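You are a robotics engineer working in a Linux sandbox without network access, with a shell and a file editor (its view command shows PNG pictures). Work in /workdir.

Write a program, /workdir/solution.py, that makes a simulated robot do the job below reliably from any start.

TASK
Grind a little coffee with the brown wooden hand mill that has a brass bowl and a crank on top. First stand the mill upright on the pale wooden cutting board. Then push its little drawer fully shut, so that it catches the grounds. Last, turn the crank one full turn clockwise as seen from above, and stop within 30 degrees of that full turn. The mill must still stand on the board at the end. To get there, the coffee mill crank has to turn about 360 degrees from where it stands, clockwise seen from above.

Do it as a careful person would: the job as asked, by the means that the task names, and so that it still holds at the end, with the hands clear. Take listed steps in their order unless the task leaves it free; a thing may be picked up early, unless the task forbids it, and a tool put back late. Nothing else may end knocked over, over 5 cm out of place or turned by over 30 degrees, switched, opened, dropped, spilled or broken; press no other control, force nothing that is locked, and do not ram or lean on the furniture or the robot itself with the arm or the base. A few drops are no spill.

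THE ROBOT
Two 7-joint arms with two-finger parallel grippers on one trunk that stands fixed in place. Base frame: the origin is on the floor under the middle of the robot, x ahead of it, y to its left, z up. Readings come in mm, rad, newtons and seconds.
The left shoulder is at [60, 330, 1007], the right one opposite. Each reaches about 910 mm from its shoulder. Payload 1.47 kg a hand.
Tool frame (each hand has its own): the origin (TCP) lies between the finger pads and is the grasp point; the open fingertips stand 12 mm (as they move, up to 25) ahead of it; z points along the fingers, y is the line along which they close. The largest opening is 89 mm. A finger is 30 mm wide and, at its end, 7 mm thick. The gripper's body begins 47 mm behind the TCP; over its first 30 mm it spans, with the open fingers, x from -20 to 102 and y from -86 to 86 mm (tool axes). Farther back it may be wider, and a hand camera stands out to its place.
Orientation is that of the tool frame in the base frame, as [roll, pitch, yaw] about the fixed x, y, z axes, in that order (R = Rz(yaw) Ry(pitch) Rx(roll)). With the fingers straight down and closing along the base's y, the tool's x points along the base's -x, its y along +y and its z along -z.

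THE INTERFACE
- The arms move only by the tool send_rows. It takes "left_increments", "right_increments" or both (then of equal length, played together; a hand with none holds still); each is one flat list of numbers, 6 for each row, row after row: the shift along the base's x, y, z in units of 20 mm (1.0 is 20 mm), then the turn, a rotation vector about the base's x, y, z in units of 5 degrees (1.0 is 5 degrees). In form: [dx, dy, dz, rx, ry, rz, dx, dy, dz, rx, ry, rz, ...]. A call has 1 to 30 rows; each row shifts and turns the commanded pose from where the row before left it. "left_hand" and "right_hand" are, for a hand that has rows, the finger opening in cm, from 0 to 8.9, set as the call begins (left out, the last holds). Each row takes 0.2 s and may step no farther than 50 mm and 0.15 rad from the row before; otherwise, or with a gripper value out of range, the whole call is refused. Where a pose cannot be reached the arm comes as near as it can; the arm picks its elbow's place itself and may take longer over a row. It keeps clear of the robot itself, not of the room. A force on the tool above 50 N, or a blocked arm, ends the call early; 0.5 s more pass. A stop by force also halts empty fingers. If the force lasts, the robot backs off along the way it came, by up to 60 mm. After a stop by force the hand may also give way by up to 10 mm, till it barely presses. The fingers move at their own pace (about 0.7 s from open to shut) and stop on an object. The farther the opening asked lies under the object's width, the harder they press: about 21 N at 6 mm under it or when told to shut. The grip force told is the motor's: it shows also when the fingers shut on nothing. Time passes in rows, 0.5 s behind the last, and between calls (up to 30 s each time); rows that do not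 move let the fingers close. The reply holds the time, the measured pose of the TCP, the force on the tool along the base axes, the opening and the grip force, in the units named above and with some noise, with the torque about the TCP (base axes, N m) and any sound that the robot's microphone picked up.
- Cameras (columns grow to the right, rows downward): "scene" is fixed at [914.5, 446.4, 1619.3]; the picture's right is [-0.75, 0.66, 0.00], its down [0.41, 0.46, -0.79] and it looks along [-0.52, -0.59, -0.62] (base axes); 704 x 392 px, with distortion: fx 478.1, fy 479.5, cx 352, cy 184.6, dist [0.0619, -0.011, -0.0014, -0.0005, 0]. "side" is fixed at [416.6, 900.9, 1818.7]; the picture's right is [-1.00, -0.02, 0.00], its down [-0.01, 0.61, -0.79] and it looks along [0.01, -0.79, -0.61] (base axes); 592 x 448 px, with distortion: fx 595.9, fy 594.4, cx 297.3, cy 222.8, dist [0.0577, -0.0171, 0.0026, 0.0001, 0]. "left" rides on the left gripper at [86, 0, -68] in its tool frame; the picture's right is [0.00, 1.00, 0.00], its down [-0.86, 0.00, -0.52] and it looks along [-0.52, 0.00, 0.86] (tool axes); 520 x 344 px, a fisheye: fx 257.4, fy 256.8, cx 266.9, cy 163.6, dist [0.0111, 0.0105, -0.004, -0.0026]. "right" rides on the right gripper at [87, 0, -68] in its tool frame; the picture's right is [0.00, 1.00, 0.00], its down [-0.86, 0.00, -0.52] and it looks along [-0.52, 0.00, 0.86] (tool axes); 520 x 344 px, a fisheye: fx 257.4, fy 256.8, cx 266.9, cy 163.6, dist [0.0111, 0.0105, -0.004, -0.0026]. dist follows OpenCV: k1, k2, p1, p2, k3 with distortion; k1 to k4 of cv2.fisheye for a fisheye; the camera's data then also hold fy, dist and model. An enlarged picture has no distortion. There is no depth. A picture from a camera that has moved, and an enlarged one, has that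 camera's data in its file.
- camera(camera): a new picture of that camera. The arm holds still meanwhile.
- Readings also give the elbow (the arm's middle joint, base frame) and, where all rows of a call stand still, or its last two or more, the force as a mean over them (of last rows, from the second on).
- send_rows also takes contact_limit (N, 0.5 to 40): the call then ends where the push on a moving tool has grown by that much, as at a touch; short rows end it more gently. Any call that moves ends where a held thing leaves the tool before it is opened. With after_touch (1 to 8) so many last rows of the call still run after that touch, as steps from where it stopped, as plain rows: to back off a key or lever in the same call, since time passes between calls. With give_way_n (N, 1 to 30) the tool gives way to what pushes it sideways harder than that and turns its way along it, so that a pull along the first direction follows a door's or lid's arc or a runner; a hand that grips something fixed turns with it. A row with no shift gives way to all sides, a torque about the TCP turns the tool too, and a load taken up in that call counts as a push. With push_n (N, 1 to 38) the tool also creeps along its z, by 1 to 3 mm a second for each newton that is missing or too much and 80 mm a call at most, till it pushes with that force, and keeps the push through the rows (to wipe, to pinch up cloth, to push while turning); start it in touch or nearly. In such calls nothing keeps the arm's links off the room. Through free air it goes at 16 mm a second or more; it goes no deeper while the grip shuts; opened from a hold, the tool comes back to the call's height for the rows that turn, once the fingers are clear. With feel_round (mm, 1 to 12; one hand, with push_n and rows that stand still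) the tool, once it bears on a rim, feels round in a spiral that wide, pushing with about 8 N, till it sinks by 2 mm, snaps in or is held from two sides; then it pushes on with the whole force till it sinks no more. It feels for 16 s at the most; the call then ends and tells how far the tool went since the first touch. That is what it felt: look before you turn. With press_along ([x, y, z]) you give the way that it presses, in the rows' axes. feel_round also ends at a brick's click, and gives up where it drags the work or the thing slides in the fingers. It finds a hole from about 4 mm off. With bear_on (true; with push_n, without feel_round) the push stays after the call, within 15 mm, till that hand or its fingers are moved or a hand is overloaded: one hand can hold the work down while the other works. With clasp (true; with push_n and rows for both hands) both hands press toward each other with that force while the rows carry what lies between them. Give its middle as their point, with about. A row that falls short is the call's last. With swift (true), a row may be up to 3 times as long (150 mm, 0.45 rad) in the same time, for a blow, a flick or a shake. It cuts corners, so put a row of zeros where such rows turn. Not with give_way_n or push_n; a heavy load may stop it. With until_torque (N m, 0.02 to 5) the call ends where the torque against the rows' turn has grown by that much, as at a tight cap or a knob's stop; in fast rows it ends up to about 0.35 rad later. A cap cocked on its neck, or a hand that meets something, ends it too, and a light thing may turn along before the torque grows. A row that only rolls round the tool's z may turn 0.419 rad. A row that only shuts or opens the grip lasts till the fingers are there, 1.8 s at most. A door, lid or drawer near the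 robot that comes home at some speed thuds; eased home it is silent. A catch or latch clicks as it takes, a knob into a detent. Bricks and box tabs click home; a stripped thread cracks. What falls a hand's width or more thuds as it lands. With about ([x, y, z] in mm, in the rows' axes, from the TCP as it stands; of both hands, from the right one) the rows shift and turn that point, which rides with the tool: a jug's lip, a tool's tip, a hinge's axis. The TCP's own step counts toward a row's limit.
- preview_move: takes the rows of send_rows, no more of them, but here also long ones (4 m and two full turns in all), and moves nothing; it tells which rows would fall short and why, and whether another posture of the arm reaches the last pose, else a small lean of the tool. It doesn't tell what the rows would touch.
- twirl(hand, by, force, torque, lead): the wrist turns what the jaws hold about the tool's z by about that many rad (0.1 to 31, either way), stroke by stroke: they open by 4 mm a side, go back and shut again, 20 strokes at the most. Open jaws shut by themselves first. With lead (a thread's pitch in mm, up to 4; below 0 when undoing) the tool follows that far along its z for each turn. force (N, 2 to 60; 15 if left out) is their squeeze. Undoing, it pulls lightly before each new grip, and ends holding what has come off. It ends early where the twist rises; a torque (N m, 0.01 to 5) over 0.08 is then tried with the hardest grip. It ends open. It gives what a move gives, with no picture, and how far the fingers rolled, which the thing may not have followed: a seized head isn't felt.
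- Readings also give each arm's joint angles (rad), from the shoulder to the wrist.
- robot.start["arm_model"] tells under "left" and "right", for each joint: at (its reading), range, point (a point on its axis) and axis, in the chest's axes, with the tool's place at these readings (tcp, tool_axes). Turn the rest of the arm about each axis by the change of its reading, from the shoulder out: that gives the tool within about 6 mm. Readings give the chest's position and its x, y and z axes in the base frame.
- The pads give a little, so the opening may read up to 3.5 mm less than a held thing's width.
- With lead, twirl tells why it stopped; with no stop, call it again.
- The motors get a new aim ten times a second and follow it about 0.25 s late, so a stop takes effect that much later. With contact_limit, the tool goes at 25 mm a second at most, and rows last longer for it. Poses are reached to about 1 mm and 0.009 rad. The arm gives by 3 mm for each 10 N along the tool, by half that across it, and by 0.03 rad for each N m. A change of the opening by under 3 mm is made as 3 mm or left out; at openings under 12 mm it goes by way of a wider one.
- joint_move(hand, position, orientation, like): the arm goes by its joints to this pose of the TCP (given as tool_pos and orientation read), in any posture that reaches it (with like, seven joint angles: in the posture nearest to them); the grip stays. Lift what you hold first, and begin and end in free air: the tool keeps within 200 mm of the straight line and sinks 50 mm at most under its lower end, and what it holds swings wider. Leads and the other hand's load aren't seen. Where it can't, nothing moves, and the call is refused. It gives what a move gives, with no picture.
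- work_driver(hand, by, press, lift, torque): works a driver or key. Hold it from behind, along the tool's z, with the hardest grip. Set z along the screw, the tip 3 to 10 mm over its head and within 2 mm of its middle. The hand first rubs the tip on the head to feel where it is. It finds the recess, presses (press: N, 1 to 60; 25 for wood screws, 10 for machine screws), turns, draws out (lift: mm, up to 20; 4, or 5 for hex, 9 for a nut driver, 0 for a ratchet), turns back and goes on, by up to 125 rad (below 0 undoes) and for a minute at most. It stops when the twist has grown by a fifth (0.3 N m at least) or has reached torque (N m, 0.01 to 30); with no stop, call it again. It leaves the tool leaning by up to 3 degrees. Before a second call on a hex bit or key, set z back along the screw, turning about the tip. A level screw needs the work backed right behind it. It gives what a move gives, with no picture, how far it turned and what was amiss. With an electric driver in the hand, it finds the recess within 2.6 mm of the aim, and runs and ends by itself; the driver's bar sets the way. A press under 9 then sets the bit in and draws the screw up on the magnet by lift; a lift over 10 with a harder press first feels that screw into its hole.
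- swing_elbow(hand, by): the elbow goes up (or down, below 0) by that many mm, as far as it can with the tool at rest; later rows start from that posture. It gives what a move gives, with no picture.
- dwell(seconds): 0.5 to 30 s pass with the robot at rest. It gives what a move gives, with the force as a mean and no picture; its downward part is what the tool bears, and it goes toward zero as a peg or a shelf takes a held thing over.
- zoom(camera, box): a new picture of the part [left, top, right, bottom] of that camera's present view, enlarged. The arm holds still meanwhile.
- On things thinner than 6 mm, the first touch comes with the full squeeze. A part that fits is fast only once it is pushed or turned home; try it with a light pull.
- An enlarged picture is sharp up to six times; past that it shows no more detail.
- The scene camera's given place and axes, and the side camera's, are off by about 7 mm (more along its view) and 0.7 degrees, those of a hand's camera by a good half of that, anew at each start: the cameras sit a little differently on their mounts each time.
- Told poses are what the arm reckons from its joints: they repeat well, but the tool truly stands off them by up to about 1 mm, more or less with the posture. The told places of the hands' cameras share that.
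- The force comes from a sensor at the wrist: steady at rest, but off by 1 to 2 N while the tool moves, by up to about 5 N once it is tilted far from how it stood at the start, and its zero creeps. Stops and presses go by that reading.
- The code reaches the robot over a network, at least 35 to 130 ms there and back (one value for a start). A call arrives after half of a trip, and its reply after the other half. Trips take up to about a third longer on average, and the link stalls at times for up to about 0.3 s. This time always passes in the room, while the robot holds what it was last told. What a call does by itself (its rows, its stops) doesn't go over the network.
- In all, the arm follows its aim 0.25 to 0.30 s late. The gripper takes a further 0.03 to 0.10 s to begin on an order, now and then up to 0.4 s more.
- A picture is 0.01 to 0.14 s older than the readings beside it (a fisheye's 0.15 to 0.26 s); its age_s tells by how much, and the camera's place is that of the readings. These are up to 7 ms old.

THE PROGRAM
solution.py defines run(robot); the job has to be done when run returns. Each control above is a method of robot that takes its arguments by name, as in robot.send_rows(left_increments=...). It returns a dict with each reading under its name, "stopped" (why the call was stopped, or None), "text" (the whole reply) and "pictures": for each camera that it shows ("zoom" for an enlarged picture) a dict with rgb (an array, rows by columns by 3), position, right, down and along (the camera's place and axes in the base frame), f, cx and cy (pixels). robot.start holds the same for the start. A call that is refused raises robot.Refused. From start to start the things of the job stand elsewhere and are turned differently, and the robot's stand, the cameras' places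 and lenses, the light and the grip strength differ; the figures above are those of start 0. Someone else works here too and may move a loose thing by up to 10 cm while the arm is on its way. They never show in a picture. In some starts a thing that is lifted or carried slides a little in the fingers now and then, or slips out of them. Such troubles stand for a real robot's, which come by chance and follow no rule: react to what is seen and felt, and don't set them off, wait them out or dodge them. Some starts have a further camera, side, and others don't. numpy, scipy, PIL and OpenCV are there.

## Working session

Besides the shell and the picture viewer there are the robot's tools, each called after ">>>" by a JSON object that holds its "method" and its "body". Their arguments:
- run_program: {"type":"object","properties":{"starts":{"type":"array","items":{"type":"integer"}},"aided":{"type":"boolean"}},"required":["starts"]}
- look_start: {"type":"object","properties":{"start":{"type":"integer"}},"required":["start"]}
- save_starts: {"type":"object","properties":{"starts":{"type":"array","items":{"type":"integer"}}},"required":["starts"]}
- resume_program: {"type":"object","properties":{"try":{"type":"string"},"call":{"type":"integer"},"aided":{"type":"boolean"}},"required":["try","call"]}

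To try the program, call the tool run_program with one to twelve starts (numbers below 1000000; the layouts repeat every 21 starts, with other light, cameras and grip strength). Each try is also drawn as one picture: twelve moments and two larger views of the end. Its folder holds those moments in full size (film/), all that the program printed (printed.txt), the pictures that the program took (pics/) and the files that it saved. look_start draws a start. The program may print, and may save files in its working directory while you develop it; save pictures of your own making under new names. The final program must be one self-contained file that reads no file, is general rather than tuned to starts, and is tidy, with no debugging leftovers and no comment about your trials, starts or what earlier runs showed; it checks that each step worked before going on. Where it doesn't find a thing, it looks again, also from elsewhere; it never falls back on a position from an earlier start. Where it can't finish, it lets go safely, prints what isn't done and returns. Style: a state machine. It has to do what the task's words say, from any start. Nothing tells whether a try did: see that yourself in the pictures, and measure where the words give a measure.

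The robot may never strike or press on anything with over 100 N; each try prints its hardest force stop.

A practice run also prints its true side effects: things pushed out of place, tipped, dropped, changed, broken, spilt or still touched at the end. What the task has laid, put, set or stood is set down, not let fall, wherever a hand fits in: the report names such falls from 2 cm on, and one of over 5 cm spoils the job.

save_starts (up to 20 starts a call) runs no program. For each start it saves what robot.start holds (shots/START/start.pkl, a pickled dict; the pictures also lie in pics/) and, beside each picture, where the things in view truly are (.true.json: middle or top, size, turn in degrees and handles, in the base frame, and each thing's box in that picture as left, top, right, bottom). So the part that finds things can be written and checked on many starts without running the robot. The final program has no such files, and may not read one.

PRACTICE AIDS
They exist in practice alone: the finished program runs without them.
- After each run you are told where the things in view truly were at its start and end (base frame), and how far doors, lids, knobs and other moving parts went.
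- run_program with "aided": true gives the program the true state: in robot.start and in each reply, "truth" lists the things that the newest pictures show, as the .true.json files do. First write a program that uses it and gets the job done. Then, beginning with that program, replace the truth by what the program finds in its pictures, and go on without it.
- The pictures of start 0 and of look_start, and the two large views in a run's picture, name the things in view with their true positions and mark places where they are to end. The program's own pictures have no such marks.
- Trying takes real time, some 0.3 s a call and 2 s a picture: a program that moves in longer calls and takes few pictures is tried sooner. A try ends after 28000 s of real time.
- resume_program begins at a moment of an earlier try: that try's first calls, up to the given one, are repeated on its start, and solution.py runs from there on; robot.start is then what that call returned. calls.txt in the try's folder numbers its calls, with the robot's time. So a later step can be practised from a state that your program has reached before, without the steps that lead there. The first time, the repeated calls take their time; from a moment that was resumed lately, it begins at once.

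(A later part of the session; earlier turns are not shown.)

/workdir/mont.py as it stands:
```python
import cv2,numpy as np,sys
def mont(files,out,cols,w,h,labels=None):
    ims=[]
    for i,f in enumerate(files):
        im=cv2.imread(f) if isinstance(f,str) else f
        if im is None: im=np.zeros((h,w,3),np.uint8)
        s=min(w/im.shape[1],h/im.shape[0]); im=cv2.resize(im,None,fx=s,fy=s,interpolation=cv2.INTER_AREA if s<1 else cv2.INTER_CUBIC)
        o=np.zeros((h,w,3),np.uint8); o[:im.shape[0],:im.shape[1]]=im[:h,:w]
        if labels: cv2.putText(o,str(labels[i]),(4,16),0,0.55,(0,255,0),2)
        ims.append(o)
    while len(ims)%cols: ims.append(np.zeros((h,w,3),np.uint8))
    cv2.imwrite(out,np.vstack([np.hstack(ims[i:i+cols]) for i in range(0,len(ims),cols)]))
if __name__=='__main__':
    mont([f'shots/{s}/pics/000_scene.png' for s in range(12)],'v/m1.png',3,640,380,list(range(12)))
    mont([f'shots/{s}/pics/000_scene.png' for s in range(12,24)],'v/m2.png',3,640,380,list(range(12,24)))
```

>>> {"method": "run_program", "body": {"starts": [2000,2001,2002,2003,2004,2005,2006,2007,2008,2009,2010]}}

```text
start 2000: the program ran to its end; ended at 312 s after 106 calls; force stops 0; side effects: none; picture: runs/026_start2000/film.png
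truly, at the start (base frame, mm): hand coffee mill middle [662.0, 220.0, 1009.0], turned 27.0 degrees; fruit board middle [702.0, -139.0, 939.0], turned 172.0 degrees; coffee mill drawer middle [689.0, 166.0, 964.0], slid to 50.0 (shut 0.0, open 70.0); coffee mill crank middle [720.0, 249.0, 1119.0], turned to -0.0 degrees (shut 0.0, open 360.0)
truly, at the end (base frame, mm): hand coffee mill middle [704.0, -136.0, 1018.0], turned -8.0 degrees; fruit board middle [702.0, -139.0, 939.0], turned 172.0 degrees; coffee mill drawer middle [702.0, -146.0, 973.0], slid to 0.0 (shut 0.0, open 70.0); coffee mill crank middle [768.0, -147.0, 1128.0], turned to 361.2 degrees (shut 0.0, open 360.0)
truly, parts that move: coffee mill drawer slides from 0 (shut) to 70 (open) mm: 50 at the start, -0 to 50.4 on the way, 0 at the end; coffee mill crank turns from 0 (shut) to 360 (open) degrees: -0 at the start, -0.5 to 361.2 on the way, 361.2 at the end; dishcloth drawer slides from 0 (shut) to 377 (open) mm: 0 at the start, 0 to 0 on the way, 0 at the end; pepper roaster switch turns from -8 (shut) to 8 (open) degrees: -8 at the start, -8 to -8 on the way, -8 at the end; egg cooker switch turns from -8 (shut) to 8 (open) degrees: -8 at the start, -8 to -8 on the way, -8 at the end; soda maker sealing collar slides from 0 (shut) to 8 (open) mm: 0.2 at the start, 0.2 to 0.2 on the way, 0.2 at the end
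The mill stands on the board with its drawer shut; the crank went 360 degrees.

start 2001: the program ran to its end; ended at 260 s after 82 calls; force stops 0; side effects: none; picture: runs/026_start2001/film.png
truly, at the start (base frame, mm): hand coffee mill middle [780.0, 215.0, 1009.0], turned -50.0 degrees; fruit board middle [710.0, -33.0, 939.0], turned 18.0 degrees; coffee mill drawer middle [734.0, 177.0, 964.0], slid to 50.0 (shut 0.0, open 70.0); coffee mill crank middle [821.0, 165.0, 1119.0], turned to -0.0 degrees (shut 0.0, open 360.0)
truly, at the end (base frame, mm): hand coffee mill middle [716.0, -23.0, 1018.0], turned -78.0 degrees; fruit board middle [711.0, -33.0, 939.0], turned 18.0 degrees; coffee mill drawer middle [706.0, -26.0, 973.0], slid to 0.0 (shut 0.0, open 70.0); coffee mill crank middle [732.0, -87.0, 1128.0], turned to 357.9 degrees (shut 0.0, open 360.0)
truly, parts that move: coffee mill drawer slides from 0 (shut) to 70 (open) mm: 50 at the start, -0 to 50 on the way, 0 at the end; coffee mill crank turns from 0 (shut) to 360 (open) degrees: -0 at the start, -0 to 357.9 on the way, 357.9 at the end; pepper roaster switch turns from -8 (shut) to 8 (open) degrees: -8 at the start, -8 to -8 on the way, -8 at the end; dishcloth drawer slides from 0 (shut) to 377 (open) mm: 0 at the start, 0 to 0 on the way, 0 at the end; egg cooker switch turns from -8 (shut) to 8 (open) degrees: -8 at the start, -8 to -8 on the way, -8 at the end
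The mill stands on the board with its drawer shut; the crank went 361 degrees.

start 2002: the program ran to its end; ended at 264 s after 82 calls; force stops 0; side effects: none; picture: runs/026_start2002/film.png
truly, at the start (base frame, mm): hand coffee mill middle [613.0, 176.0, 1009.0], turned -87.0 degrees; fruit board middle [576.0, -95.0, 939.0], turned -97.0 degrees; coffee mill drawer middle [553.0, 173.0, 964.0], slid to 50.0 (shut 0.0, open 70.0); coffee mill crank middle [617.0, 111.0, 1119.0], turned to -0.0 degrees (shut 0.0, open 360.0)
truly, at the end (base frame, mm): hand coffee mill middle [576.0, -94.0, 1018.0], turned -99.0 degrees; fruit board middle [576.0, -95.0, 939.0], turned -97.0 degrees; coffee mill drawer middle [566.0, -92.0, 973.0], slid to 0.0 (shut 0.0, open 70.0); coffee mill crank middle [567.0, -158.0, 1128.0], turned to 359.5 degrees (shut 0.0, open 360.0)
truly, parts that move: coffee mill drawer slides from 0 (shut) to 70 (open) mm: 50 at the start, -0 to 50 on the way, 0 at the end; coffee mill crank turns from 0 (shut) to 360 (open) degrees: -0 at the start, -0 to 359.5 on the way, 359.5 at the end; dishcloth drawer slides from 0 (shut) to 377 (open) mm: 0 at the start, 0 to 0 on the way, 0 at the end; pepper roaster switch turns from -8 (shut) to 8 (open) degrees: -8 at the start, -8 to -8 on the way, -8 at the end; egg cooker switch turns from -8 (shut) to 8 (open) degrees: -8 at the start, -8 to -8 on the way, -8 at the end
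The mill stands on the board with its drawer shut; the crank went 359 degrees.

start 2003: the program ran to its end; ended at 261 s after 81 calls; force stops 0; side effects: none; picture: runs/026_start2003/film.png
truly, at the start (base frame, mm): hand coffee mill middle [707.0, 188.0, 1009.0], turned -7.0 degrees; fruit board middle [647.0, -141.0, 939.0], turned -82.0 degrees; coffee mill drawer middle [699.0, 128.0, 964.0], slid to 50.0 (shut 0.0, open 70.0); coffee mill crank middle [772.0, 180.0, 1119.0], turned to -0.0 degrees (shut 0.0, open 360.0)
truly, at the end (base frame, mm): hand coffee mill middle [643.0, -135.0, 1018.0], turned 6.0 degrees; fruit board middle [647.0, -141.0, 939.0], turned -82.0 degrees; coffee mill drawer middle [644.0, -145.0, 973.0], slid to 0.0 (shut 0.0, open 70.0); coffee mill crank middle [708.0, -132.0, 1128.0], turned to 363.2 degrees (shut 0.0, open 360.0)
truly, parts that move: coffee mill drawer slides from 0 (shut) to 70 (open) mm: 50 at the start, -0 to 50 on the way, 0 at the end; coffee mill crank turns from 0 (shut) to 360 (open) degrees: -0 at the start, -0 to 363.2 on the way, 363.2 at the end; pepper roaster switch turns from -8 (shut) to 8 (open) degrees: -8 at the start, -8 to -8 on the way, -8 at the end; milk frother start button slides from 0 (shut) to 2 (open) mm: -0 at the start, -0 to -0 on the way, -0 at the end; dishcloth drawer slides from 0 (shut) to 377 (open) mm: 0 at the start, 0 to 0 on the way, 0 at the end; egg cooker switch turns from -8 (shut) to 8 (open) degrees: -8 at the start, -8 to -8 on the way, -8 at the end
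The mill stands on the board with its drawer shut; the crank went 363 degrees.

start 2004: the program ran to its end; ended at 327 s after 109 calls; force stops 0; side effects: none; picture: runs/026_start2004/film.png
truly, at the start (base frame, mm): hand coffee mill middle [626.0, 29.0, 1009.0], turned -164.0 degrees; fruit board middle [664.0, -227.0, 939.0], turned 172.0 degrees; coffee mill drawer middle [610.0, 87.0, 964.0], slid to 50.0 (shut 0.0, open 70.0); coffee mill crank middle [563.0, 12.0, 1119.0], turned to -0.0 degrees (shut 0.0, open 360.0)
truly, at the end (base frame, mm): hand coffee mill middle [666.0, -224.0, 1018.0], turned -8.0 degrees; fruit board middle [664.0, -227.0, 939.0], turned 172.0 degrees; coffee mill drawer middle [665.0, -234.0, 973.0], slid to 0.0 (shut 0.0, open 70.0); coffee mill crank middle [730.0, -238.0, 1128.0], turned to 363.5 degrees (shut 0.0, open 360.0)
truly, parts that move: coffee mill drawer slides from 0 (shut) to 70 (open) mm: 50 at the start, -0 to 50.1 on the way, 0 at the end; coffee mill crank turns from 0 (shut) to 360 (open) degrees: -0 at the start, -0.4 to 363.5 on the way, 363.5 at the end; pepper roaster switch turns from -8 (shut) to 8 (open) degrees: -8 at the start, -8 to -8 on the way, -8 at the end; dishcloth drawer slides from 0 (shut) to 377 (open) mm: 0 at the start, 0 to 0 on the way, 0 at the end; egg cooker switch turns from -8 (shut) to 8 (open) degrees: -8 at the start, -8 to -8 on the way, -8 at the end; picnic drawer slides from 0 (shut) to 377 (open) mm: 0 at the start, 0 to 0 on the way, 0 at the end; soda maker sealing collar slides from 0 (shut) to 8 (open) mm: 0.2 at the start, 0.2 to 0.2 on the way, 0.2 at the end
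The mill stands on the board with its drawer shut; the crank went 364 degrees.

start 2005: the program ran to its end; ended at 260 s after 83 calls; force stops 0; side effects: none; picture: runs/026_start2005/film.png
truly, at the start (base frame, mm): hand coffee mill middle [711.0, 196.0, 1009.0], turned -54.0 degrees; fruit board middle [653.0, -129.0, 939.0], turned 7.0 degrees; coffee mill drawer middle [662.0, 161.0, 964.0], slid to 50.0 (shut 0.0, open 70.0); coffee mill crank middle [749.0, 143.0, 1119.0], turned to -0.0 degrees (shut 0.0, open 360.0)
truly, at the end (base frame, mm): hand coffee mill middle [659.0, -123.0, 1018.0], turned -82.0 degrees; fruit board middle [653.0, -129.0, 939.0], turned 7.0 degrees; coffee mill drawer middle [649.0, -125.0, 973.0], slid to 0.0 (shut 0.0, open 70.0); coffee mill crank middle [671.0, -188.0, 1128.0], turned to 357.4 degrees (shut 0.0, open 360.0)
truly, parts that move: coffee mill drawer slides from 0 (shut) to 70 (open) mm: 50 at the start, -0 to 50.1 on the way, 0 at the end; coffee mill crank turns from 0 (shut) to 360 (open) degrees: -0 at the start, -0.1 to 357.4 on the way, 357.4 at the end; dishcloth drawer slides from 0 (shut) to 377 (open) mm: 0 at the start, 0 to 0 on the way, 0 at the end; pepper roaster switch turns from -8 (shut) to 8 (open) degrees: -8 at the start, -8 to -8 on the way, -8 at the end; egg cooker switch turns from -8 (shut) to 8 (open) degrees: -8 at the start, -8 to -8 on the way, -8 at the end
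The mill stands on the board with its drawer shut; the crank went 359 degrees.

start 2006: the program ran to its end; ended at 305 s after 107 calls; force stops 0; side effects: none; picture: runs/026_start2006/film.png
truly, at the start (base frame, mm): hand coffee mill middle [613.0, 212.0, 1009.0], turned -52.0 degrees; fruit board middle [642.0, -133.0, 939.0], turned -168.0 degrees; coffee mill drawer middle [565.0, 175.0, 964.0], slid to 50.0 (shut 0.0, open 70.0); coffee mill crank middle [653.0, 160.0, 1119.0], turned to -0.0 degrees (shut 0.0, open 360.0)
truly, at the end (base frame, mm): hand coffee mill middle [644.0, -129.0, 1018.0], turned 12.0 degrees; fruit board middle [642.0, -133.0, 939.0], turned -168.0 degrees; coffee mill drawer middle [646.0, -139.0, 973.0], slid to 0.0 (shut 0.0, open 70.0); coffee mill crank middle [709.0, -120.0, 1128.0], turned to 364.0 degrees (shut 0.0, open 360.0)
truly, parts that move: coffee mill drawer slides from 0 (shut) to 70 (open) mm: 50 at the start, -0 to 50 on the way, 0 at the end; coffee mill crank turns from 0 (shut) to 360 (open) degrees: -0 at the start, -4.4 to 364 on the way, 364 at the end; dishcloth drawer slides from 0 (shut) to 377 (open) mm: 0 at the start, 0 to 0 on the way, 0 at the end; pepper roaster switch turns from -8 (shut) to 8 (open) degrees: -8 at the start, -8 to -8 on the way, -8 at the end; egg cooker switch turns from -8 (shut) to 8 (open) degrees: -8 at the start, -8 to -8 on the way, -8 at the end; picnic drawer slides from 0 (shut) to 377 (open) mm: 0 at the start, 0 to 0 on the way, 0 at the end; soda maker sealing collar slides from 0 (shut) to 8 (open) mm: 0.2 at the start, 0.2 to 0.2 on the way, 0.2 at the end
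The mill stands on the board with its drawer shut; the crank went 364 degrees.

start 2007: the program ran to its end; ended at 309 s after 107 calls; force stops 0; side effects: none; picture: runs/026_start2007/film.png
truly, at the start (base frame, mm): hand coffee mill middle [683.0, 305.0, 1009.0], turned -159.0 degrees; fruit board middle [679.0, -65.0, 939.0], turned -164.0 degrees; coffee mill drawer middle [661.0, 361.0, 964.0], slid to 50.0 (shut 0.0, open 70.0); coffee mill crank middle [622.0, 281.0, 1119.0], turned to -0.0 degrees (shut 0.0, open 360.0)
truly, at the end (base frame, mm): hand coffee mill middle [680.0, -59.0, 1018.0], turned -74.0 degrees; fruit board middle [679.0, -65.0, 939.0], turned -163.0 degrees; coffee mill drawer middle [670.0, -62.0, 973.0], slid to 0.0 (shut 0.0, open 70.0); coffee mill crank middle [699.0, -122.0, 1128.0], turned to 359.6 degrees (shut 0.0, open 360.0)
truly, parts that move: coffee mill drawer slides from 0 (shut) to 70 (open) mm: 50 at the start, -0 to 50.1 on the way, 0 at the end; coffee mill crank turns from 0 (shut) to 360 (open) degrees: -0 at the start, -0.5 to 359.6 on the way, 359.6 at the end; pepper roaster switch turns from -8 (shut) to 8 (open) degrees: -8 at the start, -8 to -8 on the way, -8 at the end; milk frother start button slides from 0 (shut) to 2 (open) mm: -0 at the start, -0 to -0 on the way, -0 at the end; dishcloth drawer slides from 0 (shut) to 377 (open) mm: 0 at the start, 0 to 0 on the way, 0 at the end; egg cooker switch turns from -8 (shut) to 8 (open) degrees: -8 at the start, -8 to -8 on the way, -8 at the end
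The mill stands on the board with its drawer shut; the crank went 360 degrees.

start 2008: the program ran to its end; ended at 317 s after 108 calls; force stops 0; side effects: none; picture: runs/026_start2008/film.png
truly, at the start (base frame, mm): hand coffee mill middle [707.0, -24.0, 1009.0], turned -94.0 degrees; fruit board middle [600.0, -226.0, 939.0], turned -1.0 degrees; coffee mill drawer middle [647.0, -20.0, 964.0], slid to 50.0 (shut 0.0, open 70.0); coffee mill crank middle [702.0, -89.0, 1119.0], turned to -0.0 degrees (shut 0.0, open 360.0)
truly, at the end (base frame, mm): hand coffee mill middle [604.0, -221.0, 1018.0], turned 0.0 degrees; fruit board middle [600.0, -226.0, 939.0], turned -1.0 degrees; coffee mill drawer middle [604.0, -231.0, 973.0], slid to 0.0 (shut 0.0, open 70.0); coffee mill crank middle [669.0, -223.0, 1128.0], turned to 361.8 degrees (shut 0.0, open 360.0)
truly, parts that move: coffee mill drawer slides from 0 (shut) to 70 (open) mm: 50 at the start, -0 to 50.1 on the way, 0 at the end; coffee mill crank turns from 0 (shut) to 360 (open) degrees: -0 at the start, -1.1 to 361.8 on the way, 361.8 at the end; pepper roaster switch turns from -8 (shut) to 8 (open) degrees: -8 at the start, -8 to -8 on the way, -8 at the end; dishcloth drawer slides from 0 (shut) to 377 (open) mm: 0 at the start, 0 to 0 on the way, 0 at the end; egg cooker switch turns from -8 (shut) to 8 (open) degrees: -8 at the start, -8 to -8 on the way, -8 at the end; picnic drawer slides from 0 (shut) to 377 (open) mm: 0 at the start, 0 to 0 on the way, 0 at the end
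The mill stands on the board with its drawer shut; the crank went 363 degrees.

start 2009: the program ran to its end; ended at 258 s after 84 calls; force stops 0; side effects: none; picture: runs/026_start2009/film.png
truly, at the start (base frame, mm): hand coffee mill middle [639.0, 30.0, 1009.0], turned 98.0 degrees; fruit board middle [592.0, -231.0, 939.0], turned -13.0 degrees; coffee mill drawer middle [699.0, 38.0, 964.0], slid to 50.0 (shut 0.0, open 70.0); coffee mill crank middle [630.0, 95.0, 1119.0], turned to -0.0 degrees (shut 0.0, open 360.0)
truly, at the end (base frame, mm): hand coffee mill middle [594.0, -226.0, 1018.0], turned -13.0 degrees; fruit board middle [592.0, -231.0, 939.0], turned -13.0 degrees; coffee mill drawer middle [592.0, -236.0, 973.0], slid to 0.0 (shut 0.0, open 70.0); coffee mill crank middle [658.0, -242.0, 1128.0], turned to 360.7 degrees (shut 0.0, open 360.0)
truly, parts that move: coffee mill drawer slides from 0 (shut) to 70 (open) mm: 50 at the start, -0 to 50 on the way, 0 at the end; coffee mill crank turns from 0 (shut) to 360 (open) degrees: -0 at the start, -0 to 360.7 on the way, 360.7 at the end; pepper roaster switch turns from -8 (shut) to 8 (open) degrees: -8 at the start, -8 to -8 on the way, -8 at the end; dishcloth drawer slides from 0 (shut) to 377 (open) mm: 0 at the start, 0 to 0 on the way, 0 at the end; egg cooker switch turns from -8 (shut) to 8 (open) degrees: -8 at the start, -8 to -8 on the way, -8 at the end; picnic drawer slides from 0 (shut) to 377 (open) mm: 0 at the start, 0 to 0 on the way, 0 at the end; soda maker sealing collar slides from 0 (shut) to 8 (open) mm: 0.2 at the start, 0.2 to 0.2 on the way, 0.2 at the end
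The mill stands on the board with its drawer shut; the crank went 361 degrees.

start 2010: the program ran to its end; ended at 264 s after 87 calls; force stops 0; side effects: none; picture: runs/026_start2010/film.png
truly, at the start (base frame, mm): hand coffee mill middle [672.0, 77.0, 1009.0], turned 27.0 degrees; fruit board middle [708.0, -179.0, 939.0], turned 172.0 degrees; coffee mill drawer middle [699.0, 23.0, 964.0], slid to 50.0 (shut 0.0, open 70.0); coffee mill crank middle [730.0, 106.0, 1119.0], turned to -0.0 degrees (shut 0.0, open 360.0)
truly, at the end (base frame, mm): hand coffee mill middle [708.0, -177.0, 1018.0], turned -8.0 degrees; fruit board middle [708.0, -179.0, 939.0], turned 172.0 degrees; coffee mill drawer middle [707.0, -187.0, 973.0], slid to 0.0 (shut 0.0, open 70.0); coffee mill crank middle [772.0, -188.0, 1128.0], turned to 361.4 degrees (shut 0.0, open 360.0)
truly, parts that move: coffee mill drawer slides from 0 (shut) to 70 (open) mm: 50 at the start, -0 to 50 on the way, 0 at the end; coffee mill crank turns from 0 (shut) to 360 (open) degrees: -0 at the start, -0.1 to 361.4 on the way, 361.4 at the end; dishcloth drawer slides from 0 (shut) to 377 (open) mm: 0 at the start, 0 to 0 on the way, 0 at the end; pepper roaster switch turns from -8 (shut) to 8 (open) degrees: -8 at the start, -8 to -8 on the way, -8 at the end; egg cooker switch turns from -8 (shut) to 8 (open) degrees: -8 at the start, -8 to -8 on the way, -8 at the end; soda maker sealing collar slides from 0 (shut) to 8 (open) mm: 0.2 at the start, 0.2 to 0.2 on the way, 0.2 at the end
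The mill stands on the board with its drawer shut; the crank went 360 degrees.
```

```bash
cd /workdir && cmp solution.py final_v5.py && echo "solution.py = v5"; cat > seq.py <<'EOF'
import glob,sys
for d in sorted(glob.glob(f'runs/{sys.argv[1]}_*')):
    s=''.join({'joint_move':'J','camera':'c','zoom':'z','send_rows':'.'}[l.split()[-1]] for l in open(d+'/calls.txt') if l.strip() and l[0].isdigit())
    print(d[-4:],s)
EOF
python seq.py 026; ls runs/026_start2006/pics | grep png | grep -v ^000 | tr '\n' ' '
```

```text
solution.py = v5
2000 JJccJJz..c.c..cz......zJJz..c.c..cz.cz.cz.cz.cz.....zJJz..c....c...c....zJJz..z.....zz..z.....zz..z.....zJ
2001 JJccJJz..c.c..cz.cz.cz.cz.....zz..c....c...c....zJJz..z.....zz..z.....zz..z.....zJ
2002 JJccJJz..c.c..cz.cz.cz.cz.....zJJz..c....c...c....zz..z.....zz..c.....zz..z.....zJ
2003 JJccJJz..c.c..cz.cz.cz......Jzz..c....c...c....zJJz..z.....zz..z.....zz..z.....zJ
2004 JJccJJz..c.c..cz..cz.....zJJz..c.c..cz.cz.cz.cz.cz.....zJJz..c....c...c....zJJz..z.....zz..z.....zz..z.....zJ
2005 JJccJJz..c.c..cz.cz.cz.cz.....Jzz..c....c...c....zJJz..z.....zz..z.....zz..z.....zJ
2006 JJccJJz..c.c..cz.cz....zJJz..c.c..cz.cz.cz.cz.cz.....zJJz..c....c...c....zJJz..z.....zz..z.....zz..z.....zJ
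2007 JJccJJz..c.c..cz.cz.cz.....zz..c.c..cz.cz.cz.cz.cz.....zz..c....c...c....zJJz..z.....zz..z.....zz..z.....zJ
2008 JJccJJz..c.c..cz.cz.....zJJz..c.c..cz.cz.cz.cz.cz.....zJJz..c....c...c....zJJz..z.....zz..z.....zz..z.....zJ
2009 JJccJJz..c.c..cz.cz.cz.cz.....zJJz..c....c...c....zJJz..z.....zz..z.....zz..z.....zJ
2010 JJccJJz..c.c..cz.cz.cz.cz.cz.....zJJz..c....c...c....zJJz..z.....zz..z.....zz..z.....zJ
004_left.png 005_right.png 009_zoom.png 013_left.png 015_left.png 019_left.png 020_zoom.png 023_left.png 024_zoom.png 030_zoom.png 034_zoom.png 038_right.png 040_right.png 044_right.png 045_zoom.png 048_right.png 049_zoom.png 051_right.png 052_zoom.png 055_right.png 056_zoom.png 058_right.png 059_zoom.png 067_zoom.png 071_zoom.png 075_left.png 082_right.png 087_right.png 093_zoom.png 097_zoom.png 101_zoom.png 108_zoom.png 109_zoom.png 113_zoom.png 120_zoom.png 121_zoom.png 125_zoom.png 132_zoom.png 
```

>>> {"method": "run_program", "body": {"starts": [2011,2012,2013,2014,2015,2016,2017,2018,2019,2020]}}

```text
start 2011: the program ran to its end; ended at 317 s after 105 calls; force stops 0; side effects: none; picture: runs/027_start2011/film.png
truly, at the start (base frame, mm): hand coffee mill middle [681.0, 29.0, 1009.0], turned -121.0 degrees; fruit board middle [644.0, -206.0, 939.0], turned 108.0 degrees; coffee mill drawer middle [629.0, 60.0, 964.0], slid to 50.0 (shut 0.0, open 70.0); coffee mill crank middle [647.0, -27.0, 1119.0], turned to -0.0 degrees (shut 0.0, open 360.0)
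truly, at the end (base frame, mm): hand coffee mill middle [648.0, -201.0, 1018.0], turned 16.0 degrees; fruit board middle [644.0, -206.0, 939.0], turned 109.0 degrees; coffee mill drawer middle [651.0, -211.0, 973.0], slid to 0.0 (shut 0.0, open 70.0); coffee mill crank middle [711.0, -186.0, 1128.0], turned to 362.1 degrees (shut 0.0, open 360.0)
truly, parts that move: coffee mill drawer slides from 0 (shut) to 70 (open) mm: 50 at the start, -0 to 50 on the way, 0 at the end; coffee mill crank turns from 0 (shut) to 360 (open) degrees: -0 at the start, -0 to 362.1 on the way, 362.1 at the end; pepper roaster switch turns from -8 (shut) to 8 (open) degrees: -8 at the start, -8 to -8 on the way, -8 at the end; dishcloth drawer slides from 0 (shut) to 377 (open) mm: 0 at the start, 0 to 0 on the way, 0 at the end; egg cooker switch turns from -8 (shut) to 8 (open) degrees: -8 at the start, -8 to -8 on the way, -8 at the end; picnic drawer slides from 0 (shut) to 377 (open) mm: 0 at the start, 0 to 0 on the way, 0 at the end
The mill stands on the board with its drawer shut; the crank went 363 degrees.

start 2012: the program ran to its end; ended at 269 s after 87 calls; force stops 0; side effects: none; picture: runs/027_start2012/film.png
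truly, at the start (base frame, mm): hand coffee mill middle [651.0, 93.0, 1009.0], turned -11.0 degrees; fruit board middle [645.0, -180.0, 939.0], turned 57.0 degrees; coffee mill drawer middle [639.0, 34.0, 964.0], slid to 50.0 (shut 0.0, open 70.0); coffee mill crank middle [715.0, 80.0, 1119.0], turned to -0.0 degrees (shut 0.0, open 360.0)
truly, at the end (base frame, mm): hand coffee mill middle [646.0, -176.0, 1018.0], turned -36.0 degrees; fruit board middle [645.0, -180.0, 939.0], turned 57.0 degrees; coffee mill drawer middle [640.0, -185.0, 973.0], slid to 0.0 (shut 0.0, open 70.0); coffee mill crank middle [699.0, -214.0, 1128.0], turned to 359.9 degrees (shut 0.0, open 360.0)
truly, parts that move: coffee mill drawer slides from 0 (shut) to 70 (open) mm: 50 at the start, -0 to 50 on the way, 0 at the end; coffee mill crank turns from 0 (shut) to 360 (open) degrees: -0 at the start, -0 to 359.9 on the way, 359.9 at the end; dishcloth drawer slides from 0 (shut) to 377 (open) mm: 0 at the start, 0 to 0 on the way, 0 at the end; pepper roaster switch turns from -8 (shut) to 8 (open) degrees: -8 at the start, -8 to -8 on the way, -8 at the end; egg cooker switch turns from -8 (shut) to 8 (open) degrees: -8 at the start, -8 to -8 on the way, -8 at the end; picnic drawer slides from 0 (shut) to 377 (open) mm: 0 at the start, 0 to 0 on the way, 0 at the end
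The mill stands on the board with its drawer shut; the crank went 360 degrees.

start 2013: the program ran to its end; ended at 322 s after 108 calls; force stops 0; side effects: none; picture: runs/027_start2013/film.png
truly, at the start (base frame, mm): hand coffee mill middle [712.0, 132.0, 1009.0], turned 41.0 degrees; fruit board middle [709.0, -136.0, 939.0], turned 9.0 degrees; coffee mill drawer middle [751.0, 86.0, 964.0], slid to 50.0 (shut 0.0, open 70.0); coffee mill crank middle [761.0, 175.0, 1119.0], turned to -0.0 degrees (shut 0.0, open 360.0)
truly, at the end (base frame, mm): hand coffee mill middle [711.0, -135.0, 1018.0], turned 10.0 degrees; fruit board middle [709.0, -136.0, 939.0], turned 9.0 degrees; coffee mill drawer middle [712.0, -145.0, 973.0], slid to 0.0 (shut 0.0, open 70.0); coffee mill crank middle [775.0, -127.0, 1128.0], turned to 362.6 degrees (shut 0.0, open 360.0)
truly, parts that move: coffee mill drawer slides from 0 (shut) to 70 (open) mm: 50 at the start, -0 to 50 on the way, 0 at the end; coffee mill crank turns from 0 (shut) to 360 (open) degrees: -0 at the start, -0.2 to 362.6 on the way, 362.6 at the end; dishcloth drawer slides from 0 (shut) to 377 (open) mm: 0 at the start, 0 to 0 on the way, 0 at the end; pepper roaster switch turns from -8 (shut) to 8 (open) degrees: -8 at the start, -8 to -8 on the way, -8 at the end; egg cooker switch turns from -8 (shut) to 8 (open) degrees: -8 at the start, -8 to -8 on the way, -8 at the end
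The mill stands on the board with its drawer shut; the crank went 362 degrees.

start 2014: the program ran to its end; ended at 251 s after 82 calls; force stops 0; side effects: none; picture: runs/027_start2014/film.png
truly, at the start (base frame, mm): hand coffee mill middle [615.0, 141.0, 1009.0], turned -98.0 degrees; fruit board middle [627.0, -110.0, 939.0], turned -58.0 degrees; coffee mill drawer middle [555.0, 150.0, 964.0], slid to 50.0 (shut 0.0, open 70.0); coffee mill crank middle [605.0, 77.0, 1119.0], turned to -0.0 degrees (shut 0.0, open 360.0)
truly, at the end (base frame, mm): hand coffee mill middle [632.0, -106.0, 1018.0], turned -60.0 degrees; fruit board middle [627.0, -110.0, 939.0], turned -58.0 degrees; coffee mill drawer middle [623.0, -111.0, 973.0], slid to 0.0 (shut 0.0, open 70.0); coffee mill crank middle [664.0, -163.0, 1128.0], turned to 360.1 degrees (shut 0.0, open 360.0)
truly, parts that move: coffee mill drawer slides from 0 (shut) to 70 (open) mm: 50 at the start, -0 to 50 on the way, 0 at the end; coffee mill crank turns from 0 (shut) to 360 (open) degrees: -0 at the start, -0 to 360.1 on the way, 360.1 at the end; dishcloth drawer slides from 0 (shut) to 377 (open) mm: 0 at the start, 0 to 0 on the way, 0 at the end; pepper roaster switch turns from -8 (shut) to 8 (open) degrees: -8 at the start, -8 to -8 on the way, -8 at the end; egg cooker switch turns from -8 (shut) to 8 (open) degrees: -8 at the start, -8 to -8 on the way, -8 at the end
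The mill stands on the board with its drawer shut; the crank went 359 degrees.

start 2015: the program ran to its end; ended at 262 s after 84 calls; force stops 0; side effects: none; picture: runs/027_start2015/film.png
truly, at the start (base frame, mm): hand coffee mill middle [652.0, 17.0, 1009.0], turned -20.0 degrees; fruit board middle [693.0, -221.0, 939.0], turned -80.0 degrees; coffee mill drawer middle [631.0, -40.0, 964.0], slid to 50.0 (shut 0.0, open 70.0); coffee mill crank middle [713.0, -5.0, 1119.0], turned to -0.0 degrees (shut 0.0, open 360.0)
truly, at the end (base frame, mm): hand coffee mill middle [693.0, -217.0, 1018.0], turned 10.0 degrees; fruit board middle [693.0, -221.0, 939.0], turned -80.0 degrees; coffee mill drawer middle [695.0, -227.0, 973.0], slid to 0.0 (shut 0.0, open 70.0); coffee mill crank middle [758.0, -211.0, 1128.0], turned to 364.4 degrees (shut 0.0, open 360.0)
truly, parts that move: coffee mill drawer slides from 0 (shut) to 70 (open) mm: 50 at the start, -0 to 50 on the way, 0 at the end; coffee mill crank turns from 0 (shut) to 360 (open) degrees: -0 at the start, -0 to 364.4 on the way, 364.4 at the end; dishcloth drawer slides from 0 (shut) to 377 (open) mm: 0 at the start, 0 to 0 on the way, 0 at the end; pepper roaster switch turns from -8 (shut) to 8 (open) degrees: -8 at the start, -8 to -8 on the way, -8 at the end; egg cooker switch turns from -8 (shut) to 8 (open) degrees: -8 at the start, -8 to -8 on the way, -8 at the end; picnic drawer slides from 0 (shut) to 377 (open) mm: 0 at the start, 0 to 0 on the way, 0 at the end; soda maker sealing collar slides from 0 (shut) to 8 (open) mm: 0.2 at the start, 0.2 to 0.2 on the way, 0.2 at the end
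The mill stands on the board with its drawer shut; the crank went 365 degrees.

start 2016: the program ran to its end; ended at 319 s after 109 calls; force stops 0; side effects: none; picture: runs/027_start2016/film.png
truly, at the start (base frame, mm): hand coffee mill middle [615.0, 68.0, 1009.0], turned -165.0 degrees; fruit board middle [684.0, -175.0, 939.0], turned -13.0 degrees; coffee mill drawer middle [600.0, 126.0, 964.0], slid to 50.0 (shut 0.0, open 70.0); coffee mill crank middle [552.0, 51.0, 1119.0], turned to 0.0 degrees (shut 0.0, open 360.0)
truly, at the end (base frame, mm): hand coffee mill middle [683.0, -171.0, 1018.0], turned -14.0 degrees; fruit board middle [684.0, -175.0, 939.0], turned -13.0 degrees; coffee mill drawer middle [680.0, -181.0, 973.0], slid to 0.0 (shut 0.0, open 70.0); coffee mill crank middle [745.0, -189.0, 1128.0], turned to 361.8 degrees (shut 0.0, open 360.0)
truly, parts that move: coffee mill drawer slides from 0 (shut) to 70 (open) mm: 50 at the start, -0 to 50.1 on the way, 0 at the end; coffee mill crank turns from 0 (shut) to 360 (open) degrees: 0 at the start, -0.8 to 361.8 on the way, 361.8 at the end; pepper roaster switch turns from -8 (shut) to 8 (open) degrees: -8 at the start, -8 to -8 on the way, -8 at the end; dishcloth drawer slides from 0 (shut) to 377 (open) mm: 0 at the start, 0 to 0 on the way, 0 at the end; egg cooker switch turns from -8 (shut) to 8 (open) degrees: -8 at the start, -8 to -8 on the way, -8 at the end; picnic drawer slides from 0 (shut) to 377 (open) mm: 0 at the start, 0 to 0 on the way, 0 at the end; soda maker sealing collar slides from 0 (shut) to 8 (open) mm: 0.2 at the start, 0.2 to 0.2 on the way, 0.2 at the end
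The mill stands on the board with its drawer shut; the crank went 362 degrees.

start 2017: the program ran to its end; ended at 248 s after 81 calls; force stops 0; side effects: none; picture: runs/027_start2017/film.png
truly, at the start (base frame, mm): hand coffee mill middle [662.0, 12.0, 1009.0], turned 2.0 degrees; fruit board middle [682.0, -184.0, 939.0], turned 149.0 degrees; coffee mill drawer middle [664.0, -48.0, 964.0], slid to 50.0 (shut 0.0, open 70.0); coffee mill crank middle [727.0, 14.0, 1119.0], turned to -0.0 degrees (shut 0.0, open 360.0)
truly, at the end (base frame, mm): hand coffee mill middle [681.0, -180.0, 1018.0], turned -33.0 degrees; fruit board middle [682.0, -184.0, 939.0], turned 149.0 degrees; coffee mill drawer middle [675.0, -188.0, 973.0], slid to 0.0 (shut 0.0, open 70.0); coffee mill crank middle [735.0, -216.0, 1128.0], turned to 360.7 degrees (shut 0.0, open 360.0)
truly, parts that move: coffee mill drawer slides from 0 (shut) to 70 (open) mm: 50 at the start, -0 to 50 on the way, 0 at the end; coffee mill crank turns from 0 (shut) to 360 (open) degrees: -0 at the start, -0 to 360.7 on the way, 360.7 at the end; dishcloth drawer slides from 0 (shut) to 377 (open) mm: 0 at the start, 0 to 0 on the way, 0 at the end; pepper roaster switch turns from -8 (shut) to 8 (open) degrees: -8 at the start, -8 to -8 on the way, -8 at the end; egg cooker switch turns from -8 (shut) to 8 (open) degrees: -8 at the start, -8 to -8 on the way, -8 at the end; picnic drawer slides from 0 (shut) to 377 (open) mm: 0 at the start, 0 to 0 on the way, 0 at the end; soda maker sealing collar slides from 0 (shut) to 8 (open) mm: 0.2 at the start, 0.2 to 0.2 on the way, 0.2 at the end
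The mill stands on the board with its drawer shut; the crank went 361 degrees.

start 2018: the program ran to its end; ended at 311 s after 106 calls; force stops 0; side effects: none; picture: runs/027_start2018/film.png
truly, at the start (base frame, mm): hand coffee mill middle [659.0, 4.0, 1009.0], turned -122.0 degrees; fruit board middle [731.0, -205.0, 939.0], turned 4.0 degrees; coffee mill drawer middle [608.0, 36.0, 964.0], slid to 50.0 (shut 0.0, open 70.0); coffee mill crank middle [624.0, -51.0, 1119.0], turned to -0.0 degrees (shut 0.0, open 360.0)
truly, at the end (base frame, mm): hand coffee mill middle [731.0, -184.0, 1018.0], turned 4.0 degrees; fruit board middle [731.0, -205.0, 939.0], turned 4.0 degrees; coffee mill drawer middle [732.0, -194.0, 973.0], slid to 0.0 (shut 0.0, open 70.0); coffee mill crank middle [796.0, -181.0, 1128.0], turned to 361.0 degrees (shut 0.0, open 360.0)
truly, parts that move: coffee mill drawer slides from 0 (shut) to 70 (open) mm: 50 at the start, -0 to 50 on the way, 0 at the end; coffee mill crank turns from 0 (shut) to 360 (open) degrees: -0 at the start, -0.2 to 361 on the way, 361 at the end; pepper roaster switch turns from -8 (shut) to 8 (open) degrees: -8 at the start, -8 to -8 on the way, -8 at the end; dishcloth drawer slides from 0 (shut) to 377 (open) mm: 0 at the start, 0 to 0 on the way, 0 at the end; egg cooker switch turns from -8 (shut) to 8 (open) degrees: -8 at the start, -8 to -8 on the way, -8 at the end; picnic drawer slides from 0 (shut) to 377 (open) mm: 0 at the start, 0 to 0 on the way, 0 at the end; soda maker sealing collar slides from 0 (shut) to 8 (open) mm: 0.2 at the start, 0.2 to 0.2 on the way, 0.2 at the end; soda maker gas button slides from 0 (shut) to 2 (open) mm: -0 at the start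, -0 to -0 on the way, -0 at the end
The mill stands on the board with its drawer shut; the crank went 363 degrees.

start 2019: the program ran to its end; ended at 266 s after 82 calls; force stops 0; side effects: none; picture: runs/027_start2019/film.png
truly, at the start (base frame, mm): hand coffee mill middle [708.0, 94.0, 1009.0], turned -93.0 degrees; fruit board middle [639.0, -110.0, 939.0], turned -169.0 degrees; coffee mill drawer middle [648.0, 97.0, 964.0], slid to 50.0 (shut 0.0, open 70.0); coffee mill crank middle [704.0, 29.0, 1119.0], turned to -0.0 degrees (shut 0.0, open 360.0)
truly, at the end (base frame, mm): hand coffee mill middle [638.0, -110.0, 1018.0], turned -80.0 degrees; fruit board middle [639.0, -110.0, 939.0], turned -169.0 degrees; coffee mill drawer middle [628.0, -111.0, 973.0], slid to 0.0 (shut 0.0, open 70.0); coffee mill crank middle [650.0, -174.0, 1128.0], turned to 359.8 degrees (shut 0.0, open 360.0)
truly, parts that move: coffee mill drawer slides from 0 (shut) to 70 (open) mm: 50 at the start, -0 to 50 on the way, 0 at the end; coffee mill crank turns from 0 (shut) to 360 (open) degrees: -0 at the start, -0.1 to 359.8 on the way, 359.8 at the end; pepper roaster switch turns from -8 (shut) to 8 (open) degrees: -8 at the start, -8 to -8 on the way, -8 at the end; dishcloth drawer slides from 0 (shut) to 377 (open) mm: 0 at the start, 0 to 0 on the way, 0 at the end; egg cooker switch turns from -8 (shut) to 8 (open) degrees: -8 at the start, -8 to -8 on the way, -8 at the end
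The mill stands on the board with its drawer shut; the crank went 359 degrees.

start 2020: the program ran to its end; ended at 258 s after 82 calls; force stops 0; side effects: none; picture: runs/027_start2020/film.png
truly, at the start (base frame, mm): hand coffee mill middle [620.0, 249.0, 1009.0], turned -107.0 degrees; fruit board middle [603.0, -14.0, 939.0], turned 74.0 degrees; coffee mill drawer middle [562.0, 267.0, 964.0], slid to 50.0 (shut 0.0, open 70.0); coffee mill crank middle [601.0, 187.0, 1119.0], turned to -0.0 degrees (shut 0.0, open 360.0); sweet pepper middle [795.0, 38.0, 962.0], turned -90.0 degrees; egg cup middle [795.0, -110.0, 958.0], turned 0.0 degrees
truly, at the end (base frame, mm): hand coffee mill middle [607.0, -9.0, 1018.0], turned -107.0 degrees; fruit board middle [603.0, -14.0, 939.0], turned 73.0 degrees; coffee mill drawer middle [597.0, -6.0, 973.0], slid to 0.0 (shut 0.0, open 70.0); coffee mill crank middle [588.0, -71.0, 1128.0], turned to 360.3 degrees (shut 0.0, open 360.0)
truly, parts that move: coffee mill drawer slides from 0 (shut) to 70 (open) mm: 50 at the start, -0 to 50 on the way, 0 at the end; coffee mill crank turns from 0 (shut) to 360 (open) degrees: -0 at the start, -0 to 360.3 on the way, 360.3 at the end; dishcloth drawer slides from 0 (shut) to 377 (open) mm: 0 at the start, 0 to 0 on the way, 0 at the end; pepper roaster switch turns from -8 (shut) to 8 (open) degrees: -8 at the start, -8 to -8 on the way, -8 at the end; egg cooker switch turns from -8 (shut) to 8 (open) degrees: -8 at the start, -8 to -8 on the way, -8 at the end
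The mill stands on the board with its drawer shut; the crank went 359 degrees.
```

```bash
cd /workdir; python seq.py 027; python - <<'EOF'
from mont import mont
import glob
fs=[sorted(glob.glob(d+'/pics/*_zoom.png'))[-1] for d in sorted(glob.glob('runs/027_*'))]
fs+=[f'runs/026_start2006/pics/{x}.png' for x in ('015_left','019_left','023_left','024_zoom','030_zoom')]
mont(fs,'v/a.png',5,380,320,[x.split('start')[1].replace('/pics','') for x in fs])
EOF
cmp solution.py runs/027_start2020/solution.py && echo "solution.py is the tried one"
```

```text
2011 JJccJJz..c.c..cz.cz.....zJJz..c.c..cz.cz.cz.cz.....zJJz..c....z...c....zJJz..z.....zz..z.....zz..z.....zJ
2012 JJccJJz..c.c..cz.cz.cz.cz.cz.....zJJz..c....c...c....zJJz..z.....zz..c.....zz..z.....zJ
2013 JJccJJz..c.c..cz.cz.....zJJz..c.c..cz.cz.cz.cz.cz.....zJJz..c....c...c....zJJz..z.....zz..z.....zz..z.....zJ
2014 JJccJJz..c.c..cz.cz.cz.cz.....zz..c....c...c....zJJz..z.....zz..z.....zz..z.....zJ
2015 JJccJJz..c.c..cz.cz.cz.cz.....zJJz..c....z...c....zJJz..z.....zz..z.....zz..z.....zJ
2016 JJccJJz..c.c..cz..cz.....zJJz..c.c..cz.cz.cz.cz.cz.....zJJz..c....c...c....zJJz..z.....zz..z.....zz..z.....zJ
2017 JJccJJz..c.c..cz.cz.cz.....zJJz..c....c...c....zJJz..z.....zz..c.....zz..z.....zJ
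2018 JJccJJz..c.c..cz..cz.....zJJz..c.c..cz.cz.cz.cz.....zJJz..c....c...c....zJJz..z.....zz..z.....zz..z.....zJ
2019 JJccJJz..c.c..cz.cz.cz.cz.....zJJz..c....c...c....zz..z.....zz..z.....zz..z.....zJ
2020 JJccJJz..c.c..cz.cz.cz.cz.....zJJz..c....c...c....zz..z.....zz..c.....zz..z.....zJ
solution.py is the tried one
```

View /workdir/v/a.png

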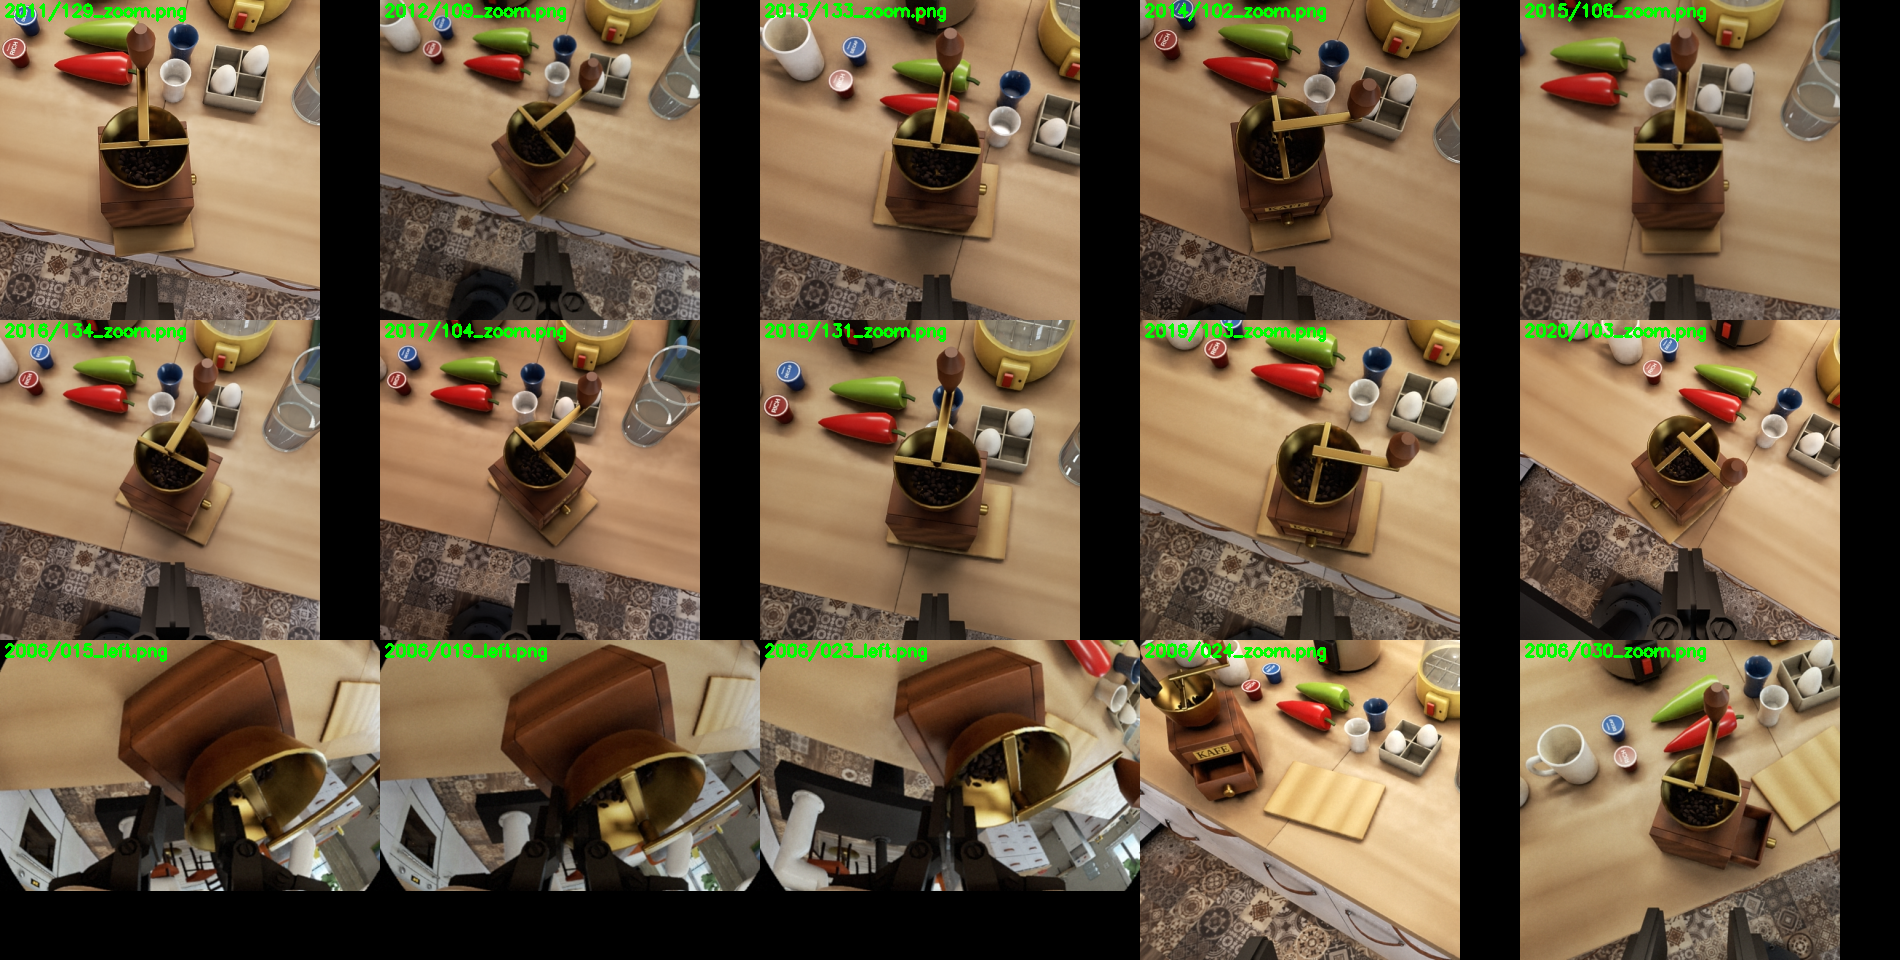

